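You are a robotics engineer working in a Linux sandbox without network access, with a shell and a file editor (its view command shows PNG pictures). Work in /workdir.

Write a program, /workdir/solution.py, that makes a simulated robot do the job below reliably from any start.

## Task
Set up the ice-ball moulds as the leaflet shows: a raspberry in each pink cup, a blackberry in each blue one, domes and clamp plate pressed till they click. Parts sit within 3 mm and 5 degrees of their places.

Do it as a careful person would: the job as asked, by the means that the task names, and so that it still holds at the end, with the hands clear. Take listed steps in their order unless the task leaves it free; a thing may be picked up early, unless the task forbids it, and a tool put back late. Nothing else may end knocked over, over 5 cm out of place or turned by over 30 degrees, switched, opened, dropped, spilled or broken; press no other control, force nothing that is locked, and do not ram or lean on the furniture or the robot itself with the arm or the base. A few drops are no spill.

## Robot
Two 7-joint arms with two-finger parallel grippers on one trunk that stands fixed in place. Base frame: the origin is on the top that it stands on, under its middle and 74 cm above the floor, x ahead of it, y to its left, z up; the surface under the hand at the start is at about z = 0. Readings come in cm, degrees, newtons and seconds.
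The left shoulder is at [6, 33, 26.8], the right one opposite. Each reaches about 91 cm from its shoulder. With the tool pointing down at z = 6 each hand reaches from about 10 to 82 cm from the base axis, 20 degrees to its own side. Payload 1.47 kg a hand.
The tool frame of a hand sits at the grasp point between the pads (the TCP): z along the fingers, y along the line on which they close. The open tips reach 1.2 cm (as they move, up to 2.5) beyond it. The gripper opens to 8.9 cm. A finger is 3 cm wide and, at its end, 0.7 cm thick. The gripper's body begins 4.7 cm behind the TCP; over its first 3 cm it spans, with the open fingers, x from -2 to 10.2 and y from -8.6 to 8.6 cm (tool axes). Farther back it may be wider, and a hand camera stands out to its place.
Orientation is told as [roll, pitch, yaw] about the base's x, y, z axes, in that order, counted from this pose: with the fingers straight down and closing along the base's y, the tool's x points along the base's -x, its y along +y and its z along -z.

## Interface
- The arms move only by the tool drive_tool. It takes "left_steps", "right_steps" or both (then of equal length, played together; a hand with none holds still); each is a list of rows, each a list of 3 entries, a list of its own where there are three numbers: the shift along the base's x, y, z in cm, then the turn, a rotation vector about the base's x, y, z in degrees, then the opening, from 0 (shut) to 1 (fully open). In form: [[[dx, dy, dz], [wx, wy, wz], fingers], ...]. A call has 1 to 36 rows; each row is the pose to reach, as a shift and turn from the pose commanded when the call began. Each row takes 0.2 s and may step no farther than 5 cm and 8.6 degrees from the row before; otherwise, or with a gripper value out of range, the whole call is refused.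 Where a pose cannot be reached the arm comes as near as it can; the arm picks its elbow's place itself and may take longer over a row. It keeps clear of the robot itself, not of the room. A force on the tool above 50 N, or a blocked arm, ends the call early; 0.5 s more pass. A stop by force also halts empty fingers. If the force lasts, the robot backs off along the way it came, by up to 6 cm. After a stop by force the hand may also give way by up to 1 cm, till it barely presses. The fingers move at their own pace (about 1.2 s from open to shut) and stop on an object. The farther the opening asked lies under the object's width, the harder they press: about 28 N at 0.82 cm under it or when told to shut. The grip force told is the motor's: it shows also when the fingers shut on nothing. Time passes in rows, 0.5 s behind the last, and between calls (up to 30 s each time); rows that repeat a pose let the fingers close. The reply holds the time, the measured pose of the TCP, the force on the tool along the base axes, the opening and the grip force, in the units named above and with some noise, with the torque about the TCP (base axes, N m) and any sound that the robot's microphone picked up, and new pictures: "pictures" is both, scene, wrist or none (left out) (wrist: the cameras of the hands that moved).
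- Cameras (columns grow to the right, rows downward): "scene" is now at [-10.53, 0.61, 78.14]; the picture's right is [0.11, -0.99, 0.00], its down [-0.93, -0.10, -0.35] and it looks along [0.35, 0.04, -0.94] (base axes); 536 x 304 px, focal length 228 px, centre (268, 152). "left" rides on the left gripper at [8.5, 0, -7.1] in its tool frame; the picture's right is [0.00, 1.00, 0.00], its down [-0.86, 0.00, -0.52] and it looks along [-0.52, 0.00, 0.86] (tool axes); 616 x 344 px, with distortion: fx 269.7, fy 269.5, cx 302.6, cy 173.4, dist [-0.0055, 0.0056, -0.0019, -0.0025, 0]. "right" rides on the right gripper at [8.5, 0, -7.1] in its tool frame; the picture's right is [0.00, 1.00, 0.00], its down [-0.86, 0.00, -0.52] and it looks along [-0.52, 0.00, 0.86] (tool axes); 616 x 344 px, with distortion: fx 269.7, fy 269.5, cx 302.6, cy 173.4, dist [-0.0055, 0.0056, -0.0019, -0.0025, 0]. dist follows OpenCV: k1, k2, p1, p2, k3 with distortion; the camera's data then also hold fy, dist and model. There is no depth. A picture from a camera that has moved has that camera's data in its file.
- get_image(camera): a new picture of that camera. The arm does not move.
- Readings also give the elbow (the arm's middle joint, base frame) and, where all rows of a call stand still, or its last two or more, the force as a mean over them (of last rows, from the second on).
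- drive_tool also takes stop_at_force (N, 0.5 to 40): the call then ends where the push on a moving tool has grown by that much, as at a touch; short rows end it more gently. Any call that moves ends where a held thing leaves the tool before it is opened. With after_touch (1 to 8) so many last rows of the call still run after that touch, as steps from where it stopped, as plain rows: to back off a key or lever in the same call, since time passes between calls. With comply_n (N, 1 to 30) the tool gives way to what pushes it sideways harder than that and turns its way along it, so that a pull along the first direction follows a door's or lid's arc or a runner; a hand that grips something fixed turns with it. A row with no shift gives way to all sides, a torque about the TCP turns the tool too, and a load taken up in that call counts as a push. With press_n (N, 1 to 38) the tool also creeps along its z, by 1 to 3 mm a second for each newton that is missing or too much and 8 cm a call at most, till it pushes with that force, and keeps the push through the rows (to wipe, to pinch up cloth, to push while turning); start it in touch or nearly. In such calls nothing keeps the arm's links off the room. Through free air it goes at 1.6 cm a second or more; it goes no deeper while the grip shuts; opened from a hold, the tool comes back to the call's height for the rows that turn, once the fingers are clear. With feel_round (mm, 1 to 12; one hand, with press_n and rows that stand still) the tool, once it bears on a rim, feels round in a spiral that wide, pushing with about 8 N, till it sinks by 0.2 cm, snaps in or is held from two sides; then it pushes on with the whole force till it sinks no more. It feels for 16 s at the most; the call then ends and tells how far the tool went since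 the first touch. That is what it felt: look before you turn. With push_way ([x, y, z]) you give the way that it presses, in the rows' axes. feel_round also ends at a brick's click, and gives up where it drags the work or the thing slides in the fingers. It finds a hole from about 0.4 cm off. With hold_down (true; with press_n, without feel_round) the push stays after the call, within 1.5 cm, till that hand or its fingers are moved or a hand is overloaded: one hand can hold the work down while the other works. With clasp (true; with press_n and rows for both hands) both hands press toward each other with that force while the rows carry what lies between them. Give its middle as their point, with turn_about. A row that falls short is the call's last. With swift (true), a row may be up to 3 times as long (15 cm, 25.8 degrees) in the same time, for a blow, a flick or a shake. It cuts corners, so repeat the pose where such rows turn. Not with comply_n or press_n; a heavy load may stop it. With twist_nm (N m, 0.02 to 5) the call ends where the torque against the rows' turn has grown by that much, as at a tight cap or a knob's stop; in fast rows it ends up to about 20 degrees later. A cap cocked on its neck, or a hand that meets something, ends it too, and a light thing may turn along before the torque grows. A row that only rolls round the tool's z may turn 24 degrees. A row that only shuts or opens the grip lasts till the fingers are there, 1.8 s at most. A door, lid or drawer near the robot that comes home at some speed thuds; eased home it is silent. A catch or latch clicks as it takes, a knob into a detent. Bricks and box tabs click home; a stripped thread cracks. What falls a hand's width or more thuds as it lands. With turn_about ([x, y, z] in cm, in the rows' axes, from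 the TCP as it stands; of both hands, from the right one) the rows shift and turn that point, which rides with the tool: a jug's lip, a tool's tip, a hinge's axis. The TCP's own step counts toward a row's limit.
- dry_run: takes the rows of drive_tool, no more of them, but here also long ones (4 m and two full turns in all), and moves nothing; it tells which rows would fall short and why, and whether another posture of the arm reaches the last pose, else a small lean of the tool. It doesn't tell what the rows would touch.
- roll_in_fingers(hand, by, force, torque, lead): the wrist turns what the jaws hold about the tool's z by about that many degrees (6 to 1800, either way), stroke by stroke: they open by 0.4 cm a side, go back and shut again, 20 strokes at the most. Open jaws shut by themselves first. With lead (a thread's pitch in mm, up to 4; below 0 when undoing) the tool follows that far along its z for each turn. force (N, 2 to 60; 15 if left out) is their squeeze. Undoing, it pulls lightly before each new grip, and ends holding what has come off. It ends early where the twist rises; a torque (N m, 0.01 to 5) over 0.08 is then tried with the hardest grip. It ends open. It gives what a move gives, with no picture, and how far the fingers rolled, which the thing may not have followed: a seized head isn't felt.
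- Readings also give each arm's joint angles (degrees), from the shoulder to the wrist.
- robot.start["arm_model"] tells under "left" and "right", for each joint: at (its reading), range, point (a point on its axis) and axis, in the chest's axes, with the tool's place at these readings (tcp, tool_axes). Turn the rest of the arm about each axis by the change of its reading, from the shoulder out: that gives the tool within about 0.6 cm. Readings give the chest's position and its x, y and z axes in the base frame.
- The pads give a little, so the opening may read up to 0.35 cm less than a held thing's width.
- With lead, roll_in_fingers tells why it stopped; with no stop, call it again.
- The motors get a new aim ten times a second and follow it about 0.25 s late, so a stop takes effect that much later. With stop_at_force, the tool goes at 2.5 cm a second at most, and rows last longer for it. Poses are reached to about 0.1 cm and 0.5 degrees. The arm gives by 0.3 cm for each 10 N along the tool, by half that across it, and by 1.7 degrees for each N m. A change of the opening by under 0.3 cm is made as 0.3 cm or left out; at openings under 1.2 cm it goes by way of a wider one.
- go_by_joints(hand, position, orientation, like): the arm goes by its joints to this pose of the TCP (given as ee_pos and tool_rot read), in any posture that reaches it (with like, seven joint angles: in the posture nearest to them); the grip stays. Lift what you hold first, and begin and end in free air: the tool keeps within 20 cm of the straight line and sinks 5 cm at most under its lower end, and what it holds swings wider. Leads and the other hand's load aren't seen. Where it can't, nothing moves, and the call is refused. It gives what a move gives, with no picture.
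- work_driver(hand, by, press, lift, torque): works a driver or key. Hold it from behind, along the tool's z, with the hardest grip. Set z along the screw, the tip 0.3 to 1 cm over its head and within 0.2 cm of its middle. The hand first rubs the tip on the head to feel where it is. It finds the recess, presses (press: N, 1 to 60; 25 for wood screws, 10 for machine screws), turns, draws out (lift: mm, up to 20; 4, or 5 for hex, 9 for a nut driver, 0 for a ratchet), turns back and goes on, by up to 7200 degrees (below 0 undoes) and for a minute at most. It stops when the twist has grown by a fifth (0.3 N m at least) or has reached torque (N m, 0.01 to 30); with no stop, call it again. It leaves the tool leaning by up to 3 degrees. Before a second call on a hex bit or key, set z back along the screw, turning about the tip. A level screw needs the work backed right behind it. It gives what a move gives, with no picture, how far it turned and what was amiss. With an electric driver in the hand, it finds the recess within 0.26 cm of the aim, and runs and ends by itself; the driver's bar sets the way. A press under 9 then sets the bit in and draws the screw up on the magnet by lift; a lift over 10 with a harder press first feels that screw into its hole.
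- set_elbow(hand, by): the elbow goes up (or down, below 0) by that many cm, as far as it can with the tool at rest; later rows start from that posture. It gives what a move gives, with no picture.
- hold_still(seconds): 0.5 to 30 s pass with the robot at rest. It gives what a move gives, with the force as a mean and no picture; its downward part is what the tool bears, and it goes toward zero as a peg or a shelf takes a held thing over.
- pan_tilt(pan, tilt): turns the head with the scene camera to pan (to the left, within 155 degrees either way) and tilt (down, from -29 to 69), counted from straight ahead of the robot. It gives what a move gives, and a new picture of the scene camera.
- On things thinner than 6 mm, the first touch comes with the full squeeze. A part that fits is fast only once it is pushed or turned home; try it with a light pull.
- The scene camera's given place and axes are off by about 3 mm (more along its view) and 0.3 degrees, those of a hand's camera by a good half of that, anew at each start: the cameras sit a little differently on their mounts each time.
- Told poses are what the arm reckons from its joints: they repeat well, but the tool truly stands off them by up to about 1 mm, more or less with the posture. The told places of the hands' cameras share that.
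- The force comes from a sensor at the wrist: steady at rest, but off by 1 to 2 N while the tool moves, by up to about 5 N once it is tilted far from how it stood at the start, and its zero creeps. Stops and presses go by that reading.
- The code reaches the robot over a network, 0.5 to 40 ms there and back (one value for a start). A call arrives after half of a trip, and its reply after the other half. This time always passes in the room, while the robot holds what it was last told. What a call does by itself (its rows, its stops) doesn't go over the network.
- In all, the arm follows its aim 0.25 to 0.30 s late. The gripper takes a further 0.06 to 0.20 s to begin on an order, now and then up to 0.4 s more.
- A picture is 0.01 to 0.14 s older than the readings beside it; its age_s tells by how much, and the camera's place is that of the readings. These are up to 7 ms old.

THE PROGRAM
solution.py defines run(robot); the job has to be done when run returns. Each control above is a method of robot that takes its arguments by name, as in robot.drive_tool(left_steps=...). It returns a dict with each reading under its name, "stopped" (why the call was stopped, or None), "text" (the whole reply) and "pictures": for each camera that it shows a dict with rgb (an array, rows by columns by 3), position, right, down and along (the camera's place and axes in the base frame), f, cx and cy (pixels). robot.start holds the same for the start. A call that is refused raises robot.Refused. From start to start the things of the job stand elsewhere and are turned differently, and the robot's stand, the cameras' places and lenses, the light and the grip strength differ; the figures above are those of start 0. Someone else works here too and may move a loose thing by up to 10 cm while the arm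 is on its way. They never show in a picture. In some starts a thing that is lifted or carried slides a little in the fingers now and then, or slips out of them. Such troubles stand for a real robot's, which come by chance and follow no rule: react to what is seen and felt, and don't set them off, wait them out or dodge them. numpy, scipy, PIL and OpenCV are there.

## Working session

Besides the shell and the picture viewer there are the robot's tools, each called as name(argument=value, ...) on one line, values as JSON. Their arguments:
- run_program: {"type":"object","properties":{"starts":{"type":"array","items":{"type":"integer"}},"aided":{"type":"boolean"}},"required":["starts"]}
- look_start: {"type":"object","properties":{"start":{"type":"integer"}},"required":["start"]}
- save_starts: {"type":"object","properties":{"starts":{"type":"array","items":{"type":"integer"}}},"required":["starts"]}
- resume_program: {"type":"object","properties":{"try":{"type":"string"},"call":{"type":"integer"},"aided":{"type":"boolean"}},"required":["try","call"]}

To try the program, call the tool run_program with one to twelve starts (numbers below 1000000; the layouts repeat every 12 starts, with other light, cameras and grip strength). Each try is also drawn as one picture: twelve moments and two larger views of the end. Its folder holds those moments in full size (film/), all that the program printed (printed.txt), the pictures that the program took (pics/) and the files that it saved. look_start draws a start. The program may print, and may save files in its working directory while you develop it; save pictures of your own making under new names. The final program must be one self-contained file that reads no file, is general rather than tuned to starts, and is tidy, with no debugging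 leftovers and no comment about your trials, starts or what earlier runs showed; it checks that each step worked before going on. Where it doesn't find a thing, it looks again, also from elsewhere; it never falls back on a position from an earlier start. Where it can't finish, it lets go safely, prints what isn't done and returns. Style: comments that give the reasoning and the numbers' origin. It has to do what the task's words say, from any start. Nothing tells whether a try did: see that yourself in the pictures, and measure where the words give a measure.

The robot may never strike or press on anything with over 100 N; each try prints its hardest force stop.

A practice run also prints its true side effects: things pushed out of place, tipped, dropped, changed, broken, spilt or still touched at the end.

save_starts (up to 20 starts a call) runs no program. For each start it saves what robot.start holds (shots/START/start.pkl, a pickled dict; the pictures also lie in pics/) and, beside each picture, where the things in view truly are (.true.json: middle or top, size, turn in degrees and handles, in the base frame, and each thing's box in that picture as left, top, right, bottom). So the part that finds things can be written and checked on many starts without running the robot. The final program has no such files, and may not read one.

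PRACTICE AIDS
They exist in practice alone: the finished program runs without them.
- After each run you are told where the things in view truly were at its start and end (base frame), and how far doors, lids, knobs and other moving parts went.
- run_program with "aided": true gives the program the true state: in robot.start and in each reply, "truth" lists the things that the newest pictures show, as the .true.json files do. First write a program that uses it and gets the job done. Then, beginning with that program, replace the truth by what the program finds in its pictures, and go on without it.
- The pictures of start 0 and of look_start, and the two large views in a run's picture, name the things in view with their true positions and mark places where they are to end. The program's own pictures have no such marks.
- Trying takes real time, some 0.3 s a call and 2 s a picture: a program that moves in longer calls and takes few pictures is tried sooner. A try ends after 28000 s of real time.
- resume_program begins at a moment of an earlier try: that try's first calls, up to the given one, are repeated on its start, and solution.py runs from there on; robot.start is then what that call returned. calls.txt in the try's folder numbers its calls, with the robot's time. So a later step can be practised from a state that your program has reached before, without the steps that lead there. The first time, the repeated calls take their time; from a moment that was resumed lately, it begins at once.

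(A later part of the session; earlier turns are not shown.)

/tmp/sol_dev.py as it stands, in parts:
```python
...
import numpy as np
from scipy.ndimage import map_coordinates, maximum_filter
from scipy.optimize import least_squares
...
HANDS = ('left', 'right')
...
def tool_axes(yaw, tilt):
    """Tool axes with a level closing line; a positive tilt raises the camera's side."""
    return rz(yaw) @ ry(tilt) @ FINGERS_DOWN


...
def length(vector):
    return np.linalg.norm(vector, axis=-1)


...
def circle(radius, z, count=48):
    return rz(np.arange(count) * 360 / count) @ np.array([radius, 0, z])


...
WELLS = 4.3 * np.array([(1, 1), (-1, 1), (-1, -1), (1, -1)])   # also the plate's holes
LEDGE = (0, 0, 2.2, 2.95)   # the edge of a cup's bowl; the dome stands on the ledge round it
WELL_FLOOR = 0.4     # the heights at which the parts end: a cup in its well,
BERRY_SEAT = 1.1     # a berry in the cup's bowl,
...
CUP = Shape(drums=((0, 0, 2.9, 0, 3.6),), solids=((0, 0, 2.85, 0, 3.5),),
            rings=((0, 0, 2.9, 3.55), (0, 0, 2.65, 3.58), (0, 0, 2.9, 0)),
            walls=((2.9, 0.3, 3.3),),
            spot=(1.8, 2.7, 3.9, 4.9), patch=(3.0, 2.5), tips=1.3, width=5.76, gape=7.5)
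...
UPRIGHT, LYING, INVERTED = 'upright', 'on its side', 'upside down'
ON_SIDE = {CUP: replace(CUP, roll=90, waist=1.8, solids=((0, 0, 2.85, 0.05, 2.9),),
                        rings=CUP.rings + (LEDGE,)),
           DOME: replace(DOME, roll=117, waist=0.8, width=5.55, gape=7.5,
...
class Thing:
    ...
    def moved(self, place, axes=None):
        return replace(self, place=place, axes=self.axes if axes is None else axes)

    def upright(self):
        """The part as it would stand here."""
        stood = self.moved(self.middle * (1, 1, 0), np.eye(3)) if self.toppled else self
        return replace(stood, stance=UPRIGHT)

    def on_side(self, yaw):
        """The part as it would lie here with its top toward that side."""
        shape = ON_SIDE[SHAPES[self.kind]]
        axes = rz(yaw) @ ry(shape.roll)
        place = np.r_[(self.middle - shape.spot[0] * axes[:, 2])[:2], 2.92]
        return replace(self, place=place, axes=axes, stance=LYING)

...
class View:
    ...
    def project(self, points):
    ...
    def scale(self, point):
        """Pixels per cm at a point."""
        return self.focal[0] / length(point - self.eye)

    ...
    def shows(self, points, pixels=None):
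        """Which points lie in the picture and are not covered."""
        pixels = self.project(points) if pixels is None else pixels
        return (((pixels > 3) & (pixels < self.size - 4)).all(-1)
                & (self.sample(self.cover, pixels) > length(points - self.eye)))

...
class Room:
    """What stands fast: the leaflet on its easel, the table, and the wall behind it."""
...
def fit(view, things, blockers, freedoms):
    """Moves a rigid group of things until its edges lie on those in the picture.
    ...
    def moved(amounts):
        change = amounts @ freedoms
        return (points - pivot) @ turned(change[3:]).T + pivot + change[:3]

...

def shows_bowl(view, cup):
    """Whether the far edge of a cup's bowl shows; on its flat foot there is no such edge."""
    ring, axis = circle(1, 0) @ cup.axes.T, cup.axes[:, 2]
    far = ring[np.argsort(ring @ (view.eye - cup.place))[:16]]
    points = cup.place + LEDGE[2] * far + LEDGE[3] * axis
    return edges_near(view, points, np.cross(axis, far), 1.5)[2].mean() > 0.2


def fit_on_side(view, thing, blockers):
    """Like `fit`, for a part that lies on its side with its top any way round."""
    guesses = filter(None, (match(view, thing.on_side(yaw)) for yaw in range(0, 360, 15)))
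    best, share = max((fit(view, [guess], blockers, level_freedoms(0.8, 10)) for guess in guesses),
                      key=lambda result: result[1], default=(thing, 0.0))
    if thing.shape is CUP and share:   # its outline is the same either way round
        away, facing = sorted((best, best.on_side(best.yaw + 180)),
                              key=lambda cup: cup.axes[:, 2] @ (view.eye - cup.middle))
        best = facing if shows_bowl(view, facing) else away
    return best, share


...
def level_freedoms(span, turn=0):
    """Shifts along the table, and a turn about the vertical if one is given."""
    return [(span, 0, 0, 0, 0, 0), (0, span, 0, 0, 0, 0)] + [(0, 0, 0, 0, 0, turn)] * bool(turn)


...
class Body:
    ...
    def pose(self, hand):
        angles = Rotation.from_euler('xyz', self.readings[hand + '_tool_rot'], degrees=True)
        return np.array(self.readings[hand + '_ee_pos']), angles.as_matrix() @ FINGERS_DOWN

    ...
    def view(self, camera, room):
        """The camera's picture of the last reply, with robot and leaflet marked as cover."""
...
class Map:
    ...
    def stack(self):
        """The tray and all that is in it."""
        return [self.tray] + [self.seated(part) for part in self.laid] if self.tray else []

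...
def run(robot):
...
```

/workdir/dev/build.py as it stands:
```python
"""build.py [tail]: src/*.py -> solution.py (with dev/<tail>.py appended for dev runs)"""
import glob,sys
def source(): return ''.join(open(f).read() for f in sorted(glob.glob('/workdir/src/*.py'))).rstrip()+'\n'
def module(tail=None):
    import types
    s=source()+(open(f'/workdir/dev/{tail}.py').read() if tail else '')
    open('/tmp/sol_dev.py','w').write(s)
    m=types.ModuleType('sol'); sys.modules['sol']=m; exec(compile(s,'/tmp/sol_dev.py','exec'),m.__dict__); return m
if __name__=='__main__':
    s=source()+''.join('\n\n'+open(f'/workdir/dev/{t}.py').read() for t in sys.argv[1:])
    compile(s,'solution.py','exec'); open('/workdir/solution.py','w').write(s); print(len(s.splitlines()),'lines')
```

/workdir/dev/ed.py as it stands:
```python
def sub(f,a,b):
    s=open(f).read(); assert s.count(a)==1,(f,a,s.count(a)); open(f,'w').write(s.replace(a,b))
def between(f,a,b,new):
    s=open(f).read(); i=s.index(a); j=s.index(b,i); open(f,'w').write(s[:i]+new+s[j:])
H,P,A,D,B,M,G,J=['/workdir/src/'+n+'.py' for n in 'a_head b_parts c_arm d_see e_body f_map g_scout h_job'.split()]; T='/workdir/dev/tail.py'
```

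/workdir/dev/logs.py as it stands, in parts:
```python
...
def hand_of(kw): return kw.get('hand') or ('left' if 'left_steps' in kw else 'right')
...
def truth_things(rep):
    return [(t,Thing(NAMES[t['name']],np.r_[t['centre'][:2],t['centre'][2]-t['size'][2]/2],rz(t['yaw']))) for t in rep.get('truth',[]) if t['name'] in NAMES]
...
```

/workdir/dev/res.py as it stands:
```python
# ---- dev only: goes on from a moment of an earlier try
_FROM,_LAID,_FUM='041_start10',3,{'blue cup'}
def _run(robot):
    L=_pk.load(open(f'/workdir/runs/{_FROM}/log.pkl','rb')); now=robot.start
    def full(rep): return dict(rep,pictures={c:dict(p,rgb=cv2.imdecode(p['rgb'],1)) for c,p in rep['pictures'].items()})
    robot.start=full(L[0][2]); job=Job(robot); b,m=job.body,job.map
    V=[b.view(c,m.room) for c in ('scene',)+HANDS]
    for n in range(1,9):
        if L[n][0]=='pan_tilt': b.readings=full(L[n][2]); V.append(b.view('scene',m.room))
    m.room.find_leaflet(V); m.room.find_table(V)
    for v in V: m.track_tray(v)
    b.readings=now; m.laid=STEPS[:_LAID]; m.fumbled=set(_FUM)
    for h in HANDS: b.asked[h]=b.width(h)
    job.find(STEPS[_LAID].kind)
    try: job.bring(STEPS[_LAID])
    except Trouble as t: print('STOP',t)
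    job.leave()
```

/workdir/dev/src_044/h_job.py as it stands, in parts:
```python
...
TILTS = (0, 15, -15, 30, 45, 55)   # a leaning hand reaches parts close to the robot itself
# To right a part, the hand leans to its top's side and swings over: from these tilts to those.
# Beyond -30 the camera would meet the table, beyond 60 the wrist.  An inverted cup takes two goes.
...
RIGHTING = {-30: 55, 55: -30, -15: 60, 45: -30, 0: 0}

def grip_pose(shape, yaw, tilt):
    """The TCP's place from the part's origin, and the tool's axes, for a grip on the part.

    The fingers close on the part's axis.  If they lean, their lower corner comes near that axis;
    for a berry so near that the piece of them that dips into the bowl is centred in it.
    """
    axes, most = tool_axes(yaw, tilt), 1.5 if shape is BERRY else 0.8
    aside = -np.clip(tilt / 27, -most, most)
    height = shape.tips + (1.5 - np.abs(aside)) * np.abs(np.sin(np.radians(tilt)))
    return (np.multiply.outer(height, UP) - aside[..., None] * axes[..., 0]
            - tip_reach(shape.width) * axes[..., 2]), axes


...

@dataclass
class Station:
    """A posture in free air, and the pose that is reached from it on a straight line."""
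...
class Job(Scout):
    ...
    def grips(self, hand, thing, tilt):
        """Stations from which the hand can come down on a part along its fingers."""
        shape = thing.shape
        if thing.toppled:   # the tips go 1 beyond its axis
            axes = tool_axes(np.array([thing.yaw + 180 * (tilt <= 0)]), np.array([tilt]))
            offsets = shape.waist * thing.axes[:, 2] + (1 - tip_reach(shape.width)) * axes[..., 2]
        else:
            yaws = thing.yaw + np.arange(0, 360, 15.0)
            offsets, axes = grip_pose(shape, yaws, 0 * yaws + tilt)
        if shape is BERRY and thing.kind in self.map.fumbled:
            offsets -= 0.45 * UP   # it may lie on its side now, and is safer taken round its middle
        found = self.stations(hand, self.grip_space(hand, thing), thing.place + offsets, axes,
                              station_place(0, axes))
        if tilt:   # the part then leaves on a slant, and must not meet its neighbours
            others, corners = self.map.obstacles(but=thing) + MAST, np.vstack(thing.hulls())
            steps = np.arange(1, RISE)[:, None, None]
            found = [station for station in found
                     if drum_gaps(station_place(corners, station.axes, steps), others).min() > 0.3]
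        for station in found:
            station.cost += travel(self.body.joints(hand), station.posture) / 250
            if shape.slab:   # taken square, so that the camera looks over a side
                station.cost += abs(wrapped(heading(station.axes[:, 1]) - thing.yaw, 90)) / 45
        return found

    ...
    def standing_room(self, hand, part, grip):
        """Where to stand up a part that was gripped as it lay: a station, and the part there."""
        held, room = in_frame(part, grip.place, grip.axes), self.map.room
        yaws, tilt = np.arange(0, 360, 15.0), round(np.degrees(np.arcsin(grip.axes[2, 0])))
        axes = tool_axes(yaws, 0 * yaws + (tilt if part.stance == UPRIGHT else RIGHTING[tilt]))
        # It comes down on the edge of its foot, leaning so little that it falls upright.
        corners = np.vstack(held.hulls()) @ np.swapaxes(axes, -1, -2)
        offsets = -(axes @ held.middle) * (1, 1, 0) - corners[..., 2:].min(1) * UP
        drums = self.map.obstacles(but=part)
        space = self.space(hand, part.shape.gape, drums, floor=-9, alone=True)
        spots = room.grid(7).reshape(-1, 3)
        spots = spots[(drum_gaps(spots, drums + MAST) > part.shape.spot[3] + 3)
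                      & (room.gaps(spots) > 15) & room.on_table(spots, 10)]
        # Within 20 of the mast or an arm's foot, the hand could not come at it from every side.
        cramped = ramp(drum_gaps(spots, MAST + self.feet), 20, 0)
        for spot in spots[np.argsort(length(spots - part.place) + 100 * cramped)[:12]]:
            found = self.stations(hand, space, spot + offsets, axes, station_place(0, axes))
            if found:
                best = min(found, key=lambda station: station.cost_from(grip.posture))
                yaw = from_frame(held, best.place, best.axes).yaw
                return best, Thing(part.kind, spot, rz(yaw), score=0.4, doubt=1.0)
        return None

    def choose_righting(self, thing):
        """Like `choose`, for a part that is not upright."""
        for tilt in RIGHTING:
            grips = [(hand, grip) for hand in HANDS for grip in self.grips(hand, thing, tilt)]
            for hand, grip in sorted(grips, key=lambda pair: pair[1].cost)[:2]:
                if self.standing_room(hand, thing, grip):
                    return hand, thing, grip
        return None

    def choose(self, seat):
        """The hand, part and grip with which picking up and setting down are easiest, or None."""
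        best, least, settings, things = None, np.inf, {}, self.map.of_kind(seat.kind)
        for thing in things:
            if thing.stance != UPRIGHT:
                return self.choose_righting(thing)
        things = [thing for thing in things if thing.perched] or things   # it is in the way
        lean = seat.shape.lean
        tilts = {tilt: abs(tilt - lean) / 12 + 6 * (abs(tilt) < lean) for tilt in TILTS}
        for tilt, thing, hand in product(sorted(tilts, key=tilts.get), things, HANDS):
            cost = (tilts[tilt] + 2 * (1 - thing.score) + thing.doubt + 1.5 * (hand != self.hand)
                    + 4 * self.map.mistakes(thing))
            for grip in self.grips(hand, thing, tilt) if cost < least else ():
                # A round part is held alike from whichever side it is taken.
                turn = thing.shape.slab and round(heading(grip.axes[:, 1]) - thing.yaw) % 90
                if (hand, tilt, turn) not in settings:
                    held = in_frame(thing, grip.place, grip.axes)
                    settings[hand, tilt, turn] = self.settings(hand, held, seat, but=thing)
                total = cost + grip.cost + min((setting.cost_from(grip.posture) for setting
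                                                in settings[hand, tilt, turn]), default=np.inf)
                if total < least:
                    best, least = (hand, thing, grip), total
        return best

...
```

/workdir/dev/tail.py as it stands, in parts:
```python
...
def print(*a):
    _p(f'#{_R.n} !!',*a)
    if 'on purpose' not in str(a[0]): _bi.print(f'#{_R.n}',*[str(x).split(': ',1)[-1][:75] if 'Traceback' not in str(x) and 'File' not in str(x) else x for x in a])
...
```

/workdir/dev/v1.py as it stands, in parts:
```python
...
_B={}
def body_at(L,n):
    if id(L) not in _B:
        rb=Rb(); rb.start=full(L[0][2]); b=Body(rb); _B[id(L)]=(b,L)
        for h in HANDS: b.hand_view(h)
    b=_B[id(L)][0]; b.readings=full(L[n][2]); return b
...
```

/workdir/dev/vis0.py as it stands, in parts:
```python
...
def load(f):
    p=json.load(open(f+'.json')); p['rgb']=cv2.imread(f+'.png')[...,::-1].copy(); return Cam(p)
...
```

View /workdir/view/a.png

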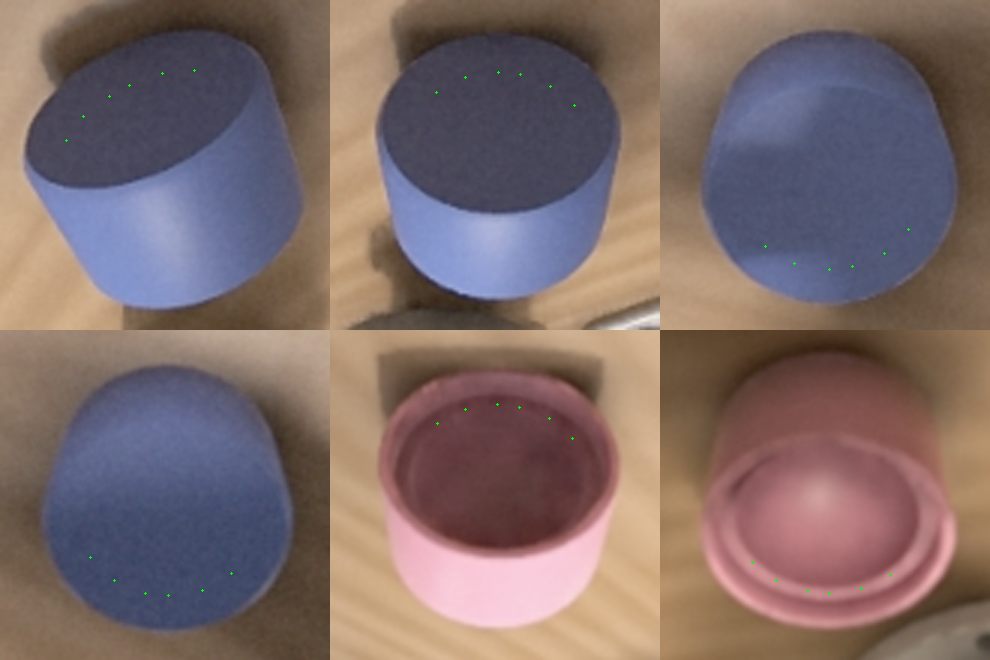

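```bash
cd /workdir; cat > dev/s12.py <<'EOF'
exec(open('dev/v1.py').read().split("if __name__=='__main__' and len(sys.argv)>1")[0])
import glob
from multiprocessing import Pool
RAD=np.arange(0.5,2.95,0.05)
def polar(v,t):
    ring=circle(1,0)@t.axes.T; P=t.place+3.6*t.axes[:,2]+RAD[:,None,None]*ring; u=v.project(P)
    k=np.argmin(ring@(v.eye-t.place))
    return np.roll(np.log(6+map_coordinates(v.tones[...,0],[u[...,1],u[...,0]],order=1,mode='nearest')),24-k,1)
FOOT={('041_start10',n) for n in (151,204,207)}|{('045_start69',111),('045_start69',114)}
def one(d):
    out=[]; run=d[5:]; L=load(run); b=body_at(L,0); room=Room(); inv=0
    for n,(name,kw,r) in enumerate(L):
        if isinstance(r,str) or kw.get('pictures')!='wrist': continue
        h=hand_of(kw); w=r[h+'_gripper_width']
        if not 10<r[h+'_ee_pos'][2]<16.5: continue
        T=[(t,th) for t,th in truth_things(r) if th.shape is CUP]
        T=[(t,th) for t,th in T if t.get('tilt',0)>170 and run[:3]!='044' or abs(w-7.5)<.15 and length((th.place-r[h+'_ee_pos'])[:2])<12]
        if not T: continue
        b=body_at(L,n); P,A=b.pose(h); aim=P-A[:,2]*(P[2]-3)/A[2,2]; v=b.view(h,room)
        for t,th in T:
            tilt=t.get('tilt',0)
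            if tilt<170 and length((th.place-aim)[:2])>3.5: continue
            if not v.shows(th.place+circle(2.9,3.6)).all() or v.scale(th.place)<9: continue
            if tilt>170 and (any('berry' in x['name'] and x['centre'][2]>3.5 for x in r['truth']) or w<7): continue
            if 80<tilt<100:
                th.place[2]=0; f,s=fit_on_side(v,th,[])
                if s<.5: continue
                f=max((f,f.on_side(f.yaw+180)),key=lambda c:c.axes[:,2]@(v.eye-c.middle)); lab='lying'
            else: f,s=fit(v,[th.moved(th.place+(.3,.2,0),np.eye(3))],[],level_freedoms(1.0)); lab='inv' if tilt>170 else 'up' if tilt<5 else 'lean'
            top=f.place+3.6*f.axes[:,2]
            out.append((lab,run,n,th.kind[:4],round(float(s),2),round(float(f.axes[:,2]@(v.eye-top)/length(v.eye-top)),2),polar(v,f)))
    _B.clear(); return out
with Pool(4) as p: R=sum(p.map(one,sorted(glob.glob('runs/03[5789]_*')+glob.glob('runs/04[0-5]_*')),1),[]) if 0 else sum(map(one,sorted(d for d in glob.glob('runs/03[5789]_*')+glob.glob('runs/04[0125]_*'))),[])
pickle.dump((RAD,R),open('/tmp/polar.pkl','wb')); import collections; print(collections.Counter(r[0] for r in R))
EOF
python3 dev/s12.py 2>&1 | tail -3; cat > dev/s13.py <<'EOF'
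import pickle,numpy as np
from scipy.ndimage import uniform_filter1d as U
RAD,R=pickle.load(open('/tmp/polar.pkl','rb'))
def m(p,lo=1.2,hi=2.5,q=75):
    k=(RAD>lo-.01)&(RAD<hi+.01); x=RAD[k]; a=U(p[k],5,axis=1,mode='wrap')
    res=a-np.polynomial.polynomial.polyval(x,np.polynomial.polynomial.polyfit(x,a,2)).T
    return np.percentile(res.std(0),q)
for name,f in (('q50',lambda p:m(p,q=50)),('q50 2.4',lambda p:m(p,1.0,2.4,50)),('q75',m)):
    print(name)
    for lab in ('up','lean','inv'):
        v=np.sort([f(r[-1]) for r in R if r[0]==lab])*1000; print(' ',lab,len(v),v[:5].round(),np.median(v).round(),v[-5:].round())
    print('  lying',[(r[1][:3]+r[1][9:],r[2],r[5],round(f(r[-1])*1000)) for r in R if r[0]=='lying'])
EOF
python3 dev/s13.py
```

```text
Counter({'up': 246, 'lying': 17, 'lean': 14, 'inv': 5})
q50
  up 246 [21. 25. 25. 27. 27.] 72.0 [125. 126. 127. 135. 138.]
  lean 14 [29. 43. 44. 49. 60.] 66.0 [ 78.  79.  97. 118. 232.]
  inv 5 [2. 3. 4. 5. 6.] 4.0 [2. 3. 4. 5. 6.]
  lying [('0386', 77, 0.13, 7), ('0386', 85, -0.0, 3), ('0386', 100, 0.06, 5), ('0386', 109, 0.37, 4), ('0386', 117, 0.33, 16), ('0386', 126, 0.26, 13), ('0386', 134, 0.17, 13), ('0386', 142, 0.62, 6), ('0386', 149, 0.05, 10), ('0392', 98, 0.31, 7), ('0392', 104, 0.78, 29), ('04110', 145, 0.19, 5), ('04110', 151, 0.78, 6), ('04110', 204, 0.38, 5), ('04110', 207, 0.78, 6), ('04569', 111, 0.53, 9), ('04569', 114, 0.78, 7)]
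q50 2.4
  up 246 [20. 23. 24. 25. 27.] 63.0 [106. 109. 111. 113. 124.]
  lean 14 [23. 43. 48. 54. 60.] 66.0 [ 79.  85.  91.  92. 182.]
  inv 5 [1. 3. 5. 5. 6.] 5.0 [1. 3. 5. 5. 6.]
  lying [('0386', 77, 0.13, 8), ('0386', 85, -0.0, 3), ('0386', 100, 0.06, 5), ('0386', 109, 0.37, 3), ('0386', 117, 0.33, 17), ('0386', 126, 0.26, 11), ('0386', 134, 0.17, 20), ('0386', 142, 0.62, 5), ('0386', 149, 0.05, 9), ('0392', 98, 0.31, 8), ('0392', 104, 0.78, 23), ('04110', 145, 0.19, 6), ('04110', 151, 0.78, 6), ('04110', 204, 0.38, 4), ('04110', 207, 0.78, 5), ('04569', 111, 0.53, 8), ('04569', 114, 0.78, 6)]
q75
  up 246 [32. 32. 34. 38. 38.] 126.0 [222. 230. 238. 238. 242.]
  lean 14 [47. 55. 56. 61. 73.] 102.0 [120. 135. 137. 273. 313.]
  inv 5 [2. 5. 6. 7. 8.] 6.0 [2. 5. 6. 7. 8.]
  lying [('0386', 77, 0.13, 17), ('0386', 85, -0.0, 7), ('0386', 100, 0.06, 7), ('0386', 109, 0.37, 6), ('0386', 117, 0.33, 40), ('0386', 126, 0.26, 24), ('0386', 134, 0.17, 41), ('0386', 142, 0.62, 13), ('0386', 149, 0.05, 18), ('0392', 98, 0.31, 13), ('0392', 104, 0.78, 50), ('04110', 145, 0.19, 9), ('04110', 151, 0.78, 10), ('04110', 204, 0.38, 7), ('04110', 207, 0.78, 18), ('04569', 111, 0.53, 28), ('04569', 114, 0.78, 13)]
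```

```bash
cd /workdir; cat > /tmp/e.py <<'EOF'
exec(open('/workdir/dev/ed.py').read())
between(D,'''def shows_bowl(view, cup):''','''def fit_on_side(''','''def shows_bowl(view, cup):
    """Whether a cup's top end is its mouth, by how the light changes from its middle outward.

    With grain and soft shadows smoothed away, the flat foot varies by under 1 %; bowl, ledge and
    wall vary by 2 % or more.
    """
    radii = np.arange(1.2, 2.51, 0.05)
    spokes = cup.place + np.stack([circle(radius, 3.6) for radius in radii]) @ cup.axes.T
    columns, rows = np.moveaxis(view.project(spokes), -1, 0)
    light = np.log(6 + map_coordinates(view.tones[..., 0], [rows, columns], order=1))
    squares = np.polyfit(radii, uniform_filter1d(light, 5, mode='wrap'), 2, full=True)[1]
    return np.sqrt(np.median(squares) / len(radii)) > 0.013


''')
sub(H,'import map_coordinates, maximum_filter','import map_coordinates, maximum_filter, uniform_filter1d')
sub(P,'''LEDGE = (0, 0, 2.2, 2.95)   # the edge of a cup's bowl; the dome stands on the ledge round it
''','')
sub(P,'''rings=CUP.rings + (LEDGE,)),''','''rings=CUP.rings + ((0, 0, 2.2, 2.95),)),''')
EOF
python3 /tmp/e.py; awk 'length>100{print FILENAME": "FNR}' src/*.py; grep -c "REFUSED" <(awk '/#99 /{exit} 1' runs/045_start69/detail.txt); grep -n "^ *\(9[6-9]\|10[0-1]\) " runs/045_start69/calls.txt; grep "===" runs/045_start69/detail.txt | head -5; sed -i "s/^_FROM.*/_FROM,_LAID,_FUM='045_start69',3,{'blue cup'}/" dev/res.py; python3 dev/build.py tail res
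```

```text
0
96:96 195.0 s drive_tool
97:97 195.7 s drive_tool
98:98 197.8 s drive_tool
99:99 200.4 s drive_tool
100:100 201.8 s drive_tool
101:101 202.5 s drive_tool
#20 t=44 === pink cup [4.3 4.3 0.4]
#46 t=97 === blue cup [-4.3  4.3  0.4]
#69 t=142 === pink cup [-4.3 -4.3  0.4]
#88 t=175 === blue cup [ 4.3 -4.3  0.4]
#166 t=339 === raspberry [4.3 4.3 1.1]
2145 lines
```

resume_program(try="runs/045_start69", call=101, aided=true)

```text
start 69: the program ran to its end; ended at 399 s after 100 calls; force stops 0; side effects: none; picture: runs/046_start69/film.png
truly, at the start (base frame, cm): white mould tray middle [24.6, -9.6, 3.5], turned -52.0 degrees; pink mould cup middle [9.4, 15.5, 1.8], turned -77.0 degrees; large raspberry middle [-7.1, 12.8, 1.6], turned -45.0 degrees; pink mould cup middle [11.9, 3.0, 1.8], turned 21.0 degrees; large raspberry middle [-3.5, 9.1, 1.6], turned 5.0 degrees; large blackberry middle [0.2, 12.8, 1.6], turned 55.0 degrees; blue mould cup middle [-9.5, 26.5, 1.8], turned 36.0 degrees; large blackberry middle [-3.5, 16.5, 1.6], turned 105.0 degrees; frosted dome middle [13.8, -23.1, 2.3], turned 134.0 degrees; frosted dome middle [39.5, -32.2, 2.3], turned 122.0 degrees; frosted dome middle [41.2, -48.3, 2.3], turned 105.0 degrees; frosted dome middle [33.6, -23.0, 2.3], turned -73.0 degrees; teal clamp plate middle [64.6, -35.2, 1.7], turned 11.0 degrees; leaflet middle [52.3, 2.4, 13.3], turned -36.0 degrees
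truly, at the end (base frame, cm): white mould tray middle [24.6, -9.6, 3.5], turned -52.0 degrees; pink mould cup middle [30.6, -10.4, 2.2], turned -99.0 degrees; large raspberry middle [-7.1, 12.8, 1.6], turned -45.0 degrees; pink mould cup middle [18.6, -8.8, 2.2], turned 89.0 degrees; large raspberry middle [-3.5, 9.1, 1.6], turned 5.0 degrees; blue mould cup middle [-19.1, 1.3, 2.9], turned 95.0 degrees; large blackberry middle [0.2, 12.8, 1.6], turned 55.0 degrees; blue mould cup middle [25.3, -3.5, 2.2], turned -47.0 degrees; large blackberry middle [-3.5, 16.5, 1.6], turned 105.0 degrees; frosted dome middle [13.8, -23.1, 2.3], turned 134.0 degrees; frosted dome middle [39.5, -32.2, 2.3], turned 122.0 degrees; frosted dome middle [41.2, -48.3, 2.3], turned 105.0 degrees; frosted dome middle [33.6, -23.0, 2.3], turned -73.0 degrees; teal clamp plate middle [64.6, -35.2, 1.7], turned 11.0 degrees
#18 the blue cup is on its side and needs another grip
#25 no hand has room to bring a blue cup to its place
#28 the blue cup is on its side and needs another grip
#35 no hand has room to bring a blue cup to its place
#38 the blue cup is on its side and needs another grip
#45 no hand has room to bring a blue cup to its place
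#48 the blue cup is on its side and needs another grip
#55 no hand has room to bring a blue cup to its place
#58 the blue cup is on its side and needs another grip
#65 no hand has room to bring a blue cup to its place
#68 the blue cup is on its side and needs another grip
#75 no hand has room to bring a blue cup to its place
#78 the blue cup is on its side and needs another grip
#85 no hand has room to bring a blue cup to its place
#88 the blue cup is on its side and needs another grip
#95 no hand has room to bring a blue cup to its place
#95 STOP the blue cup could not be put in its place
#100 END t=399 cpu 37
```

```bash
cd /workdir; d=$(ls -d runs/046_*); grep "on side\|choose\|seated" $d/detail.txt | cut -c1-160 | head -14; python3 - <<'EOF'
import pickle,glob
L=pickle.load(open(glob.glob('/workdir/runs/046_*/log.pkl')[0],'rb'))
r=[x[2] for x in L if not isinstance(x[2],str) and x[2].get('truth')][-1]
print([(t['centre'],t.get('tilt')) for t in r['truth'] if 'blue' in t['name']])
EOF
python3 dev/q2.py 045 | tail -12 | cut -c1-160
```

```text
  #10 choose left [-20.1   0.7   0. ] score 0.62 cost 2.0 tilt -15 [140.   5.  -3. 127. -15.  57. -48.] err [-0.98 -0.59 -1.1 ] TILT 90
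     #18 on side 0.68 yaw 4 err [0.25 0.01 0.02] TILT 90
  #25 choose left [-17.9   1.7   0. ] score 0.85 cost 2.1 tilt 30 [150.  12.  -4. 119. -23.  71. 143.] err [ 1.19  0.38 -1.1 ] TILT 90
     #28 on side 0.59 yaw 4 err [ 0.05 -0.02  0.02] TILT 90
  #35 choose left [-18.    1.6   0. ] score 0.85 cost 2.1 tilt 30 [150.  12.  -4. 119. -23.  71. 143.] err [ 1.14  0.34 -1.1 ] TILT 90
     #38 on side 0.60 yaw 4 err [ 0.05 -0.04  0.02] TILT 90
  #45 choose left [-17.9   1.7   0. ] score 0.85 cost 2.1 tilt 30 [150.  12.  -4. 119. -23.  71. 143.] err [ 1.17  0.36 -1.1 ] TILT 90
     #48 on side 0.60 yaw 4 err [ 0.06 -0.03  0.02] TILT 90
  #55 choose left [-17.8   1.7   0. ] score 0.85 cost 2.1 tilt 30 [150.  12.  -4. 119. -23.  71. 143.] err [ 1.27  0.41 -1.1 ] TILT 90
     #58 on side 0.60 yaw 4 err [ 0.06 -0.05  0.02] TILT 90
  #65 choose left [-17.9   1.7   0. ] score 0.84 cost 2.1 tilt 30 [150.  12.  -4. 119. -23.  71. 143.] err [ 1.18  0.37 -1.1 ] TILT 90
     #68 on side 0.59 yaw 4 err [ 0.09 -0.02  0.02] TILT 90
  #75 choose left [-17.9   1.7   0. ] score 0.85 cost 2.1 tilt 30 [150.  12.  -4. 119. -23.  71. 143.] err [ 1.22  0.43 -1.1 ] TILT 90
     #78 on side 0.59 yaw 4 err [ 0.05 -0.02  0.02] TILT 90
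[([-19.1, 1.3, 2.9], 90), ([25.3, -3.5, 2.2], 0)]
tilt 30 n 45 toppled 3 off 2 touch [] mincol 0.00
    60 245 blac [-0.1 -0.1] 5.1 0 -> [0. 0.] 2.2 64 col 0.68 F 0.03
    61 179 blac [-0.1 -0. ] 2.2 64 -> [-0.1 -0. ] 2.2 64 col 0.89 F 0.05
    62 243 blac [-34.3  -1.1] 1.6 0 -> [-34.3  -1. ] 1.6 0 col 0.00 F 0.05
    65 159 rasp [-0.1  0.1] 5.2 0 -> [0.4 0.1] 2.2 64 col 1.00 F -0.07
tilt 45 n 3 toppled 0 off 0 touch [] mincol 0.94
```

```bash
cd /workdir; cat > /tmp/e.py <<'EOF'
exec(open('/workdir/dev/ed.py').read())
between(J,'''# To right a part, the hand leans''','''def grip_pose''','''

''')
sub(J,'''@dataclass
class Station:''','''def righting(part, grip):
    """The tilt at which the hand would hold a part most nearly upright, and the lean's cosine."""
    tilts = np.arange(-30, 56, 5.0)   # beyond these the camera, or the wrist, meets the table
    top = (-1 if part.stance == INVERTED else 1) * part.axes[:, 2] @ grip.axes
    cosines = tool_axes(0 * tilts, tilts)[:, 2] @ top
    return tilts[cosines.argmax()], cosines.max()


@dataclass
class Station:''')
sub(J,'''            axes = tool_axes(np.array([thing.yaw + 180 * (tilt <= 0)]), np.array([tilt]))
''','''            axes = tool_axes(thing.yaw + np.array([0, 180]), np.full(2, tilt))
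''')
sub(J,'''        yaws, tilt = np.arange(0, 360, 15.0), round(np.degrees(np.arcsin(grip.axes[2, 0])))
        axes = tool_axes(yaws, 0 * yaws + (tilt if part.stance == UPRIGHT else RIGHTING[tilt]))
        # It comes down on the edge of its foot, leaning so little that it falls upright.
''','''        yaws = np.arange(0, 360, 15.0)
        axes = tool_axes(yaws, 0 * yaws + righting(part, grip)[0])
        # It comes down on the edge of its foot; if it leans by less than 45, it falls upright.
''')
between(J,'''    def choose_righting(self, thing):''','''    def choose(self, seat):''','''    def choose_righting(self, thing):
        """Like `choose`, for a part that is not upright.

        The hand swings by 85 degrees at the most, so an inverted cup takes two goes.  So does a
        part in a tight place, which is first carried off in any grip that there is room for.
        """
        # With a tilt below zero, the camera sees which end of a cup is its mouth.
        grips = [(grip.cost + tilt / 30 - 10 * righting(thing, grip)[1], hand, grip)
                 for hand, tilt in product(HANDS, TILTS + (-30,))
                 for grip in self.grips(hand, thing, tilt)]
        for _, hand, grip in sorted(grips, key=lambda entry: entry[0])[:10]:
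            if self.standing_room(hand, thing, grip):
                return hand, thing, grip
        return None

''')
EOF
python3 /tmp/e.py; sed -n 1,10p src/h_job.py; awk 'length>100{print FILENAME": "FNR}' src/*.py; python3 dev/build.py tail res
```

```text
# ---------------------------------------------------------------------------------------------
# The job.

TILTS = (0, 15, -15, 30, 45, 55)   # a leaning hand reaches parts close to the robot itself


def grip_pose(shape, yaw, tilt):
    """The TCP's place from the part's origin, and the tool's axes, for a grip on the part.

    The fingers close on the part's axis.  If they lean, their lower corner comes near that axis;
2155 lines
```

resume_program(try="runs/045_start69", call=101, aided=true)

```text
start 69: the program ran to its end; ended at 353 s after 68 calls; force stops 0; side effects: none; picture: runs/047_start69/film.png
truly, at the start (base frame, cm): white mould tray middle [24.6, -9.6, 3.5], turned -52.0 degrees; pink mould cup middle [9.4, 15.5, 1.8], turned -77.0 degrees; large raspberry middle [-7.1, 12.8, 1.6], turned -45.0 degrees; pink mould cup middle [11.9, 3.0, 1.8], turned 21.0 degrees; large raspberry middle [-3.5, 9.1, 1.6], turned 5.0 degrees; large blackberry middle [0.2, 12.8, 1.6], turned 55.0 degrees; blue mould cup middle [-9.5, 26.5, 1.8], turned 36.0 degrees; large blackberry middle [-3.5, 16.5, 1.6], turned 105.0 degrees; frosted dome middle [13.8, -23.1, 2.3], turned 134.0 degrees; frosted dome middle [39.5, -32.2, 2.3], turned 122.0 degrees; frosted dome middle [41.2, -48.3, 2.3], turned 105.0 degrees; frosted dome middle [33.6, -23.0, 2.3], turned -73.0 degrees; teal clamp plate middle [64.6, -35.2, 1.7], turned 11.0 degrees; leaflet middle [52.3, 2.4, 13.3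], turned -36.0 degrees
truly, at the end (base frame, cm): white mould tray middle [24.6, -9.6, 3.5], turned -52.0 degrees; pink mould cup middle [30.6, -10.4, 2.2], turned -99.0 degrees; large raspberry middle [-7.1, 12.8, 1.6], turned -45.0 degrees; pink mould cup middle [18.6, -8.8, 2.2], turned 89.0 degrees; large raspberry middle [-3.5, 9.1, 1.6], turned 5.0 degrees; blue mould cup middle [-19.1, 1.3, 2.9], turned 95.0 degrees; large blackberry middle [0.2, 12.8, 1.6], turned 55.0 degrees; blue mould cup middle [25.3, -3.5, 2.2], turned -47.0 degrees; large blackberry middle [-3.5, 16.5, 1.6], turned 105.0 degrees; frosted dome middle [13.8, -23.1, 2.3], turned 134.0 degrees; frosted dome middle [39.5, -32.2, 2.3], turned 122.0 degrees; frosted dome middle [41.2, -48.3, 2.3], turned 105.0 degrees; frosted dome middle [33.6, -23.0, 2.3], turned -73.0 degrees; teal clamp plate middle [64.6, -35.2, 1.7], turned 11.0 degrees
#18 the blue cup is on its side and needs another grip
#22 the blue cup is on its side and needs another grip
#25 the blue cup is on its side and needs another grip
#28 the blue cup is on its side and needs another grip
#31 the blue cup is on its side and needs another grip
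#34 the blue cup is on its side and needs another grip
#37 the blue cup is on its side and needs another grip
#40 the blue cup is on its side and needs another grip
#43 the blue cup is on its side and needs another grip
#46 the blue cup is on its side and needs another grip
#49 the blue cup is on its side and needs another grip
#52 the blue cup is on its side and needs another grip
#55 the blue cup is on its side and needs another grip
#58 the blue cup is on its side and needs another grip
#61 the blue cup is on its side and needs another grip
#64 the blue cup is on its side and needs another grip
#64 STOP the blue cup could not be put in its place
#68 END t=353 cpu 26
```

```bash
cd /workdir; d=$(ls -d runs/047_*); grep "on side\|choose\|seated" $d/detail.txt | cut -c1-160 | head -14; cat > dev/tilts.py <<'EOF'
import pickle,glob,sys
L=pickle.load(open(glob.glob(f'/workdir/runs/{sys.argv[1]}_*/log.pkl')[0],'rb'))
r=[x[2] for x in L if not isinstance(x[2],str) and x[2].get('truth')][-1]
print([(t['centre'],t.get('tilt')) for t in r['truth'] if 'blue' in t['name']])
EOF
python3 dev/tilts.py 047
```

```text
  #10 choose left [-20.1   0.7   0. ] score 0.64 cost 2.0 tilt -15 [140.   5.  -3. 127. -15.  57. -48.] err [-0.99 -0.58 -1.1 ] TILT 90
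     #18 on side 0.56 yaw 7 err [ 0.23 -0.05  0.02] TILT 90
  #18 choose left [-20.7   1.    2.9] score 0.92 cost 5.4 tilt 15 [137.   7.  -2. 124. -10.  62. 148.] err [ 0.23 -0.05  0.02] TILT 90
     #22 on side 0.79 yaw -175 err [ 0.04 -0.03  0.02] TILT 90
  #22 choose left [-17.3   1.4   2.9] score 0.86 cost 2.7 tilt -30 [144.  21.  -2. 105. -16.  79. -27.] err [ 0.04 -0.03  0.02] TILT 90
     #25 on side 0.70 yaw 4 err [0.32 0.02 0.02] TILT 90
  #25 choose left [-20.6   1.2   2.9] score 0.91 cost 5.1 tilt 15 [137.   6.  -2. 124. -11.  61. 146.] err [0.32 0.02 0.02] TILT 90
     #28 on side 0.79 yaw -175 err [ 0.02 -0.03  0.02] TILT 90
  #28 choose left [-17.3   1.4   2.9] score 0.68 cost 2.7 tilt -30 [144.  22.  -2. 105. -16.  79. -27.] err [ 0.02 -0.03  0.02] TILT 90
     #31 on side 0.70 yaw 4 err [0.3  0.02 0.02] TILT 90
  #31 choose left [-20.6   1.2   2.9] score 0.90 cost 5.1 tilt 15 [137.   6.  -2. 124. -11.  61. 146.] err [0.3  0.02 0.02] TILT 90
     #34 on side 0.78 yaw -176 err [-0.   -0.02  0.02] TILT 90
  #34 choose left [-17.3   1.4   2.9] score 0.86 cost 2.6 tilt -30 [144.  21.  -2. 105. -16.  79. -27.] err [-0.   -0.02  0.02] TILT 90
     #37 on side 0.70 yaw 4 err [0.32 0.02 0.02] TILT 90
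[([-19.1, 1.3, 2.9], 90), ([25.3, -3.5, 2.2], 0)]
```

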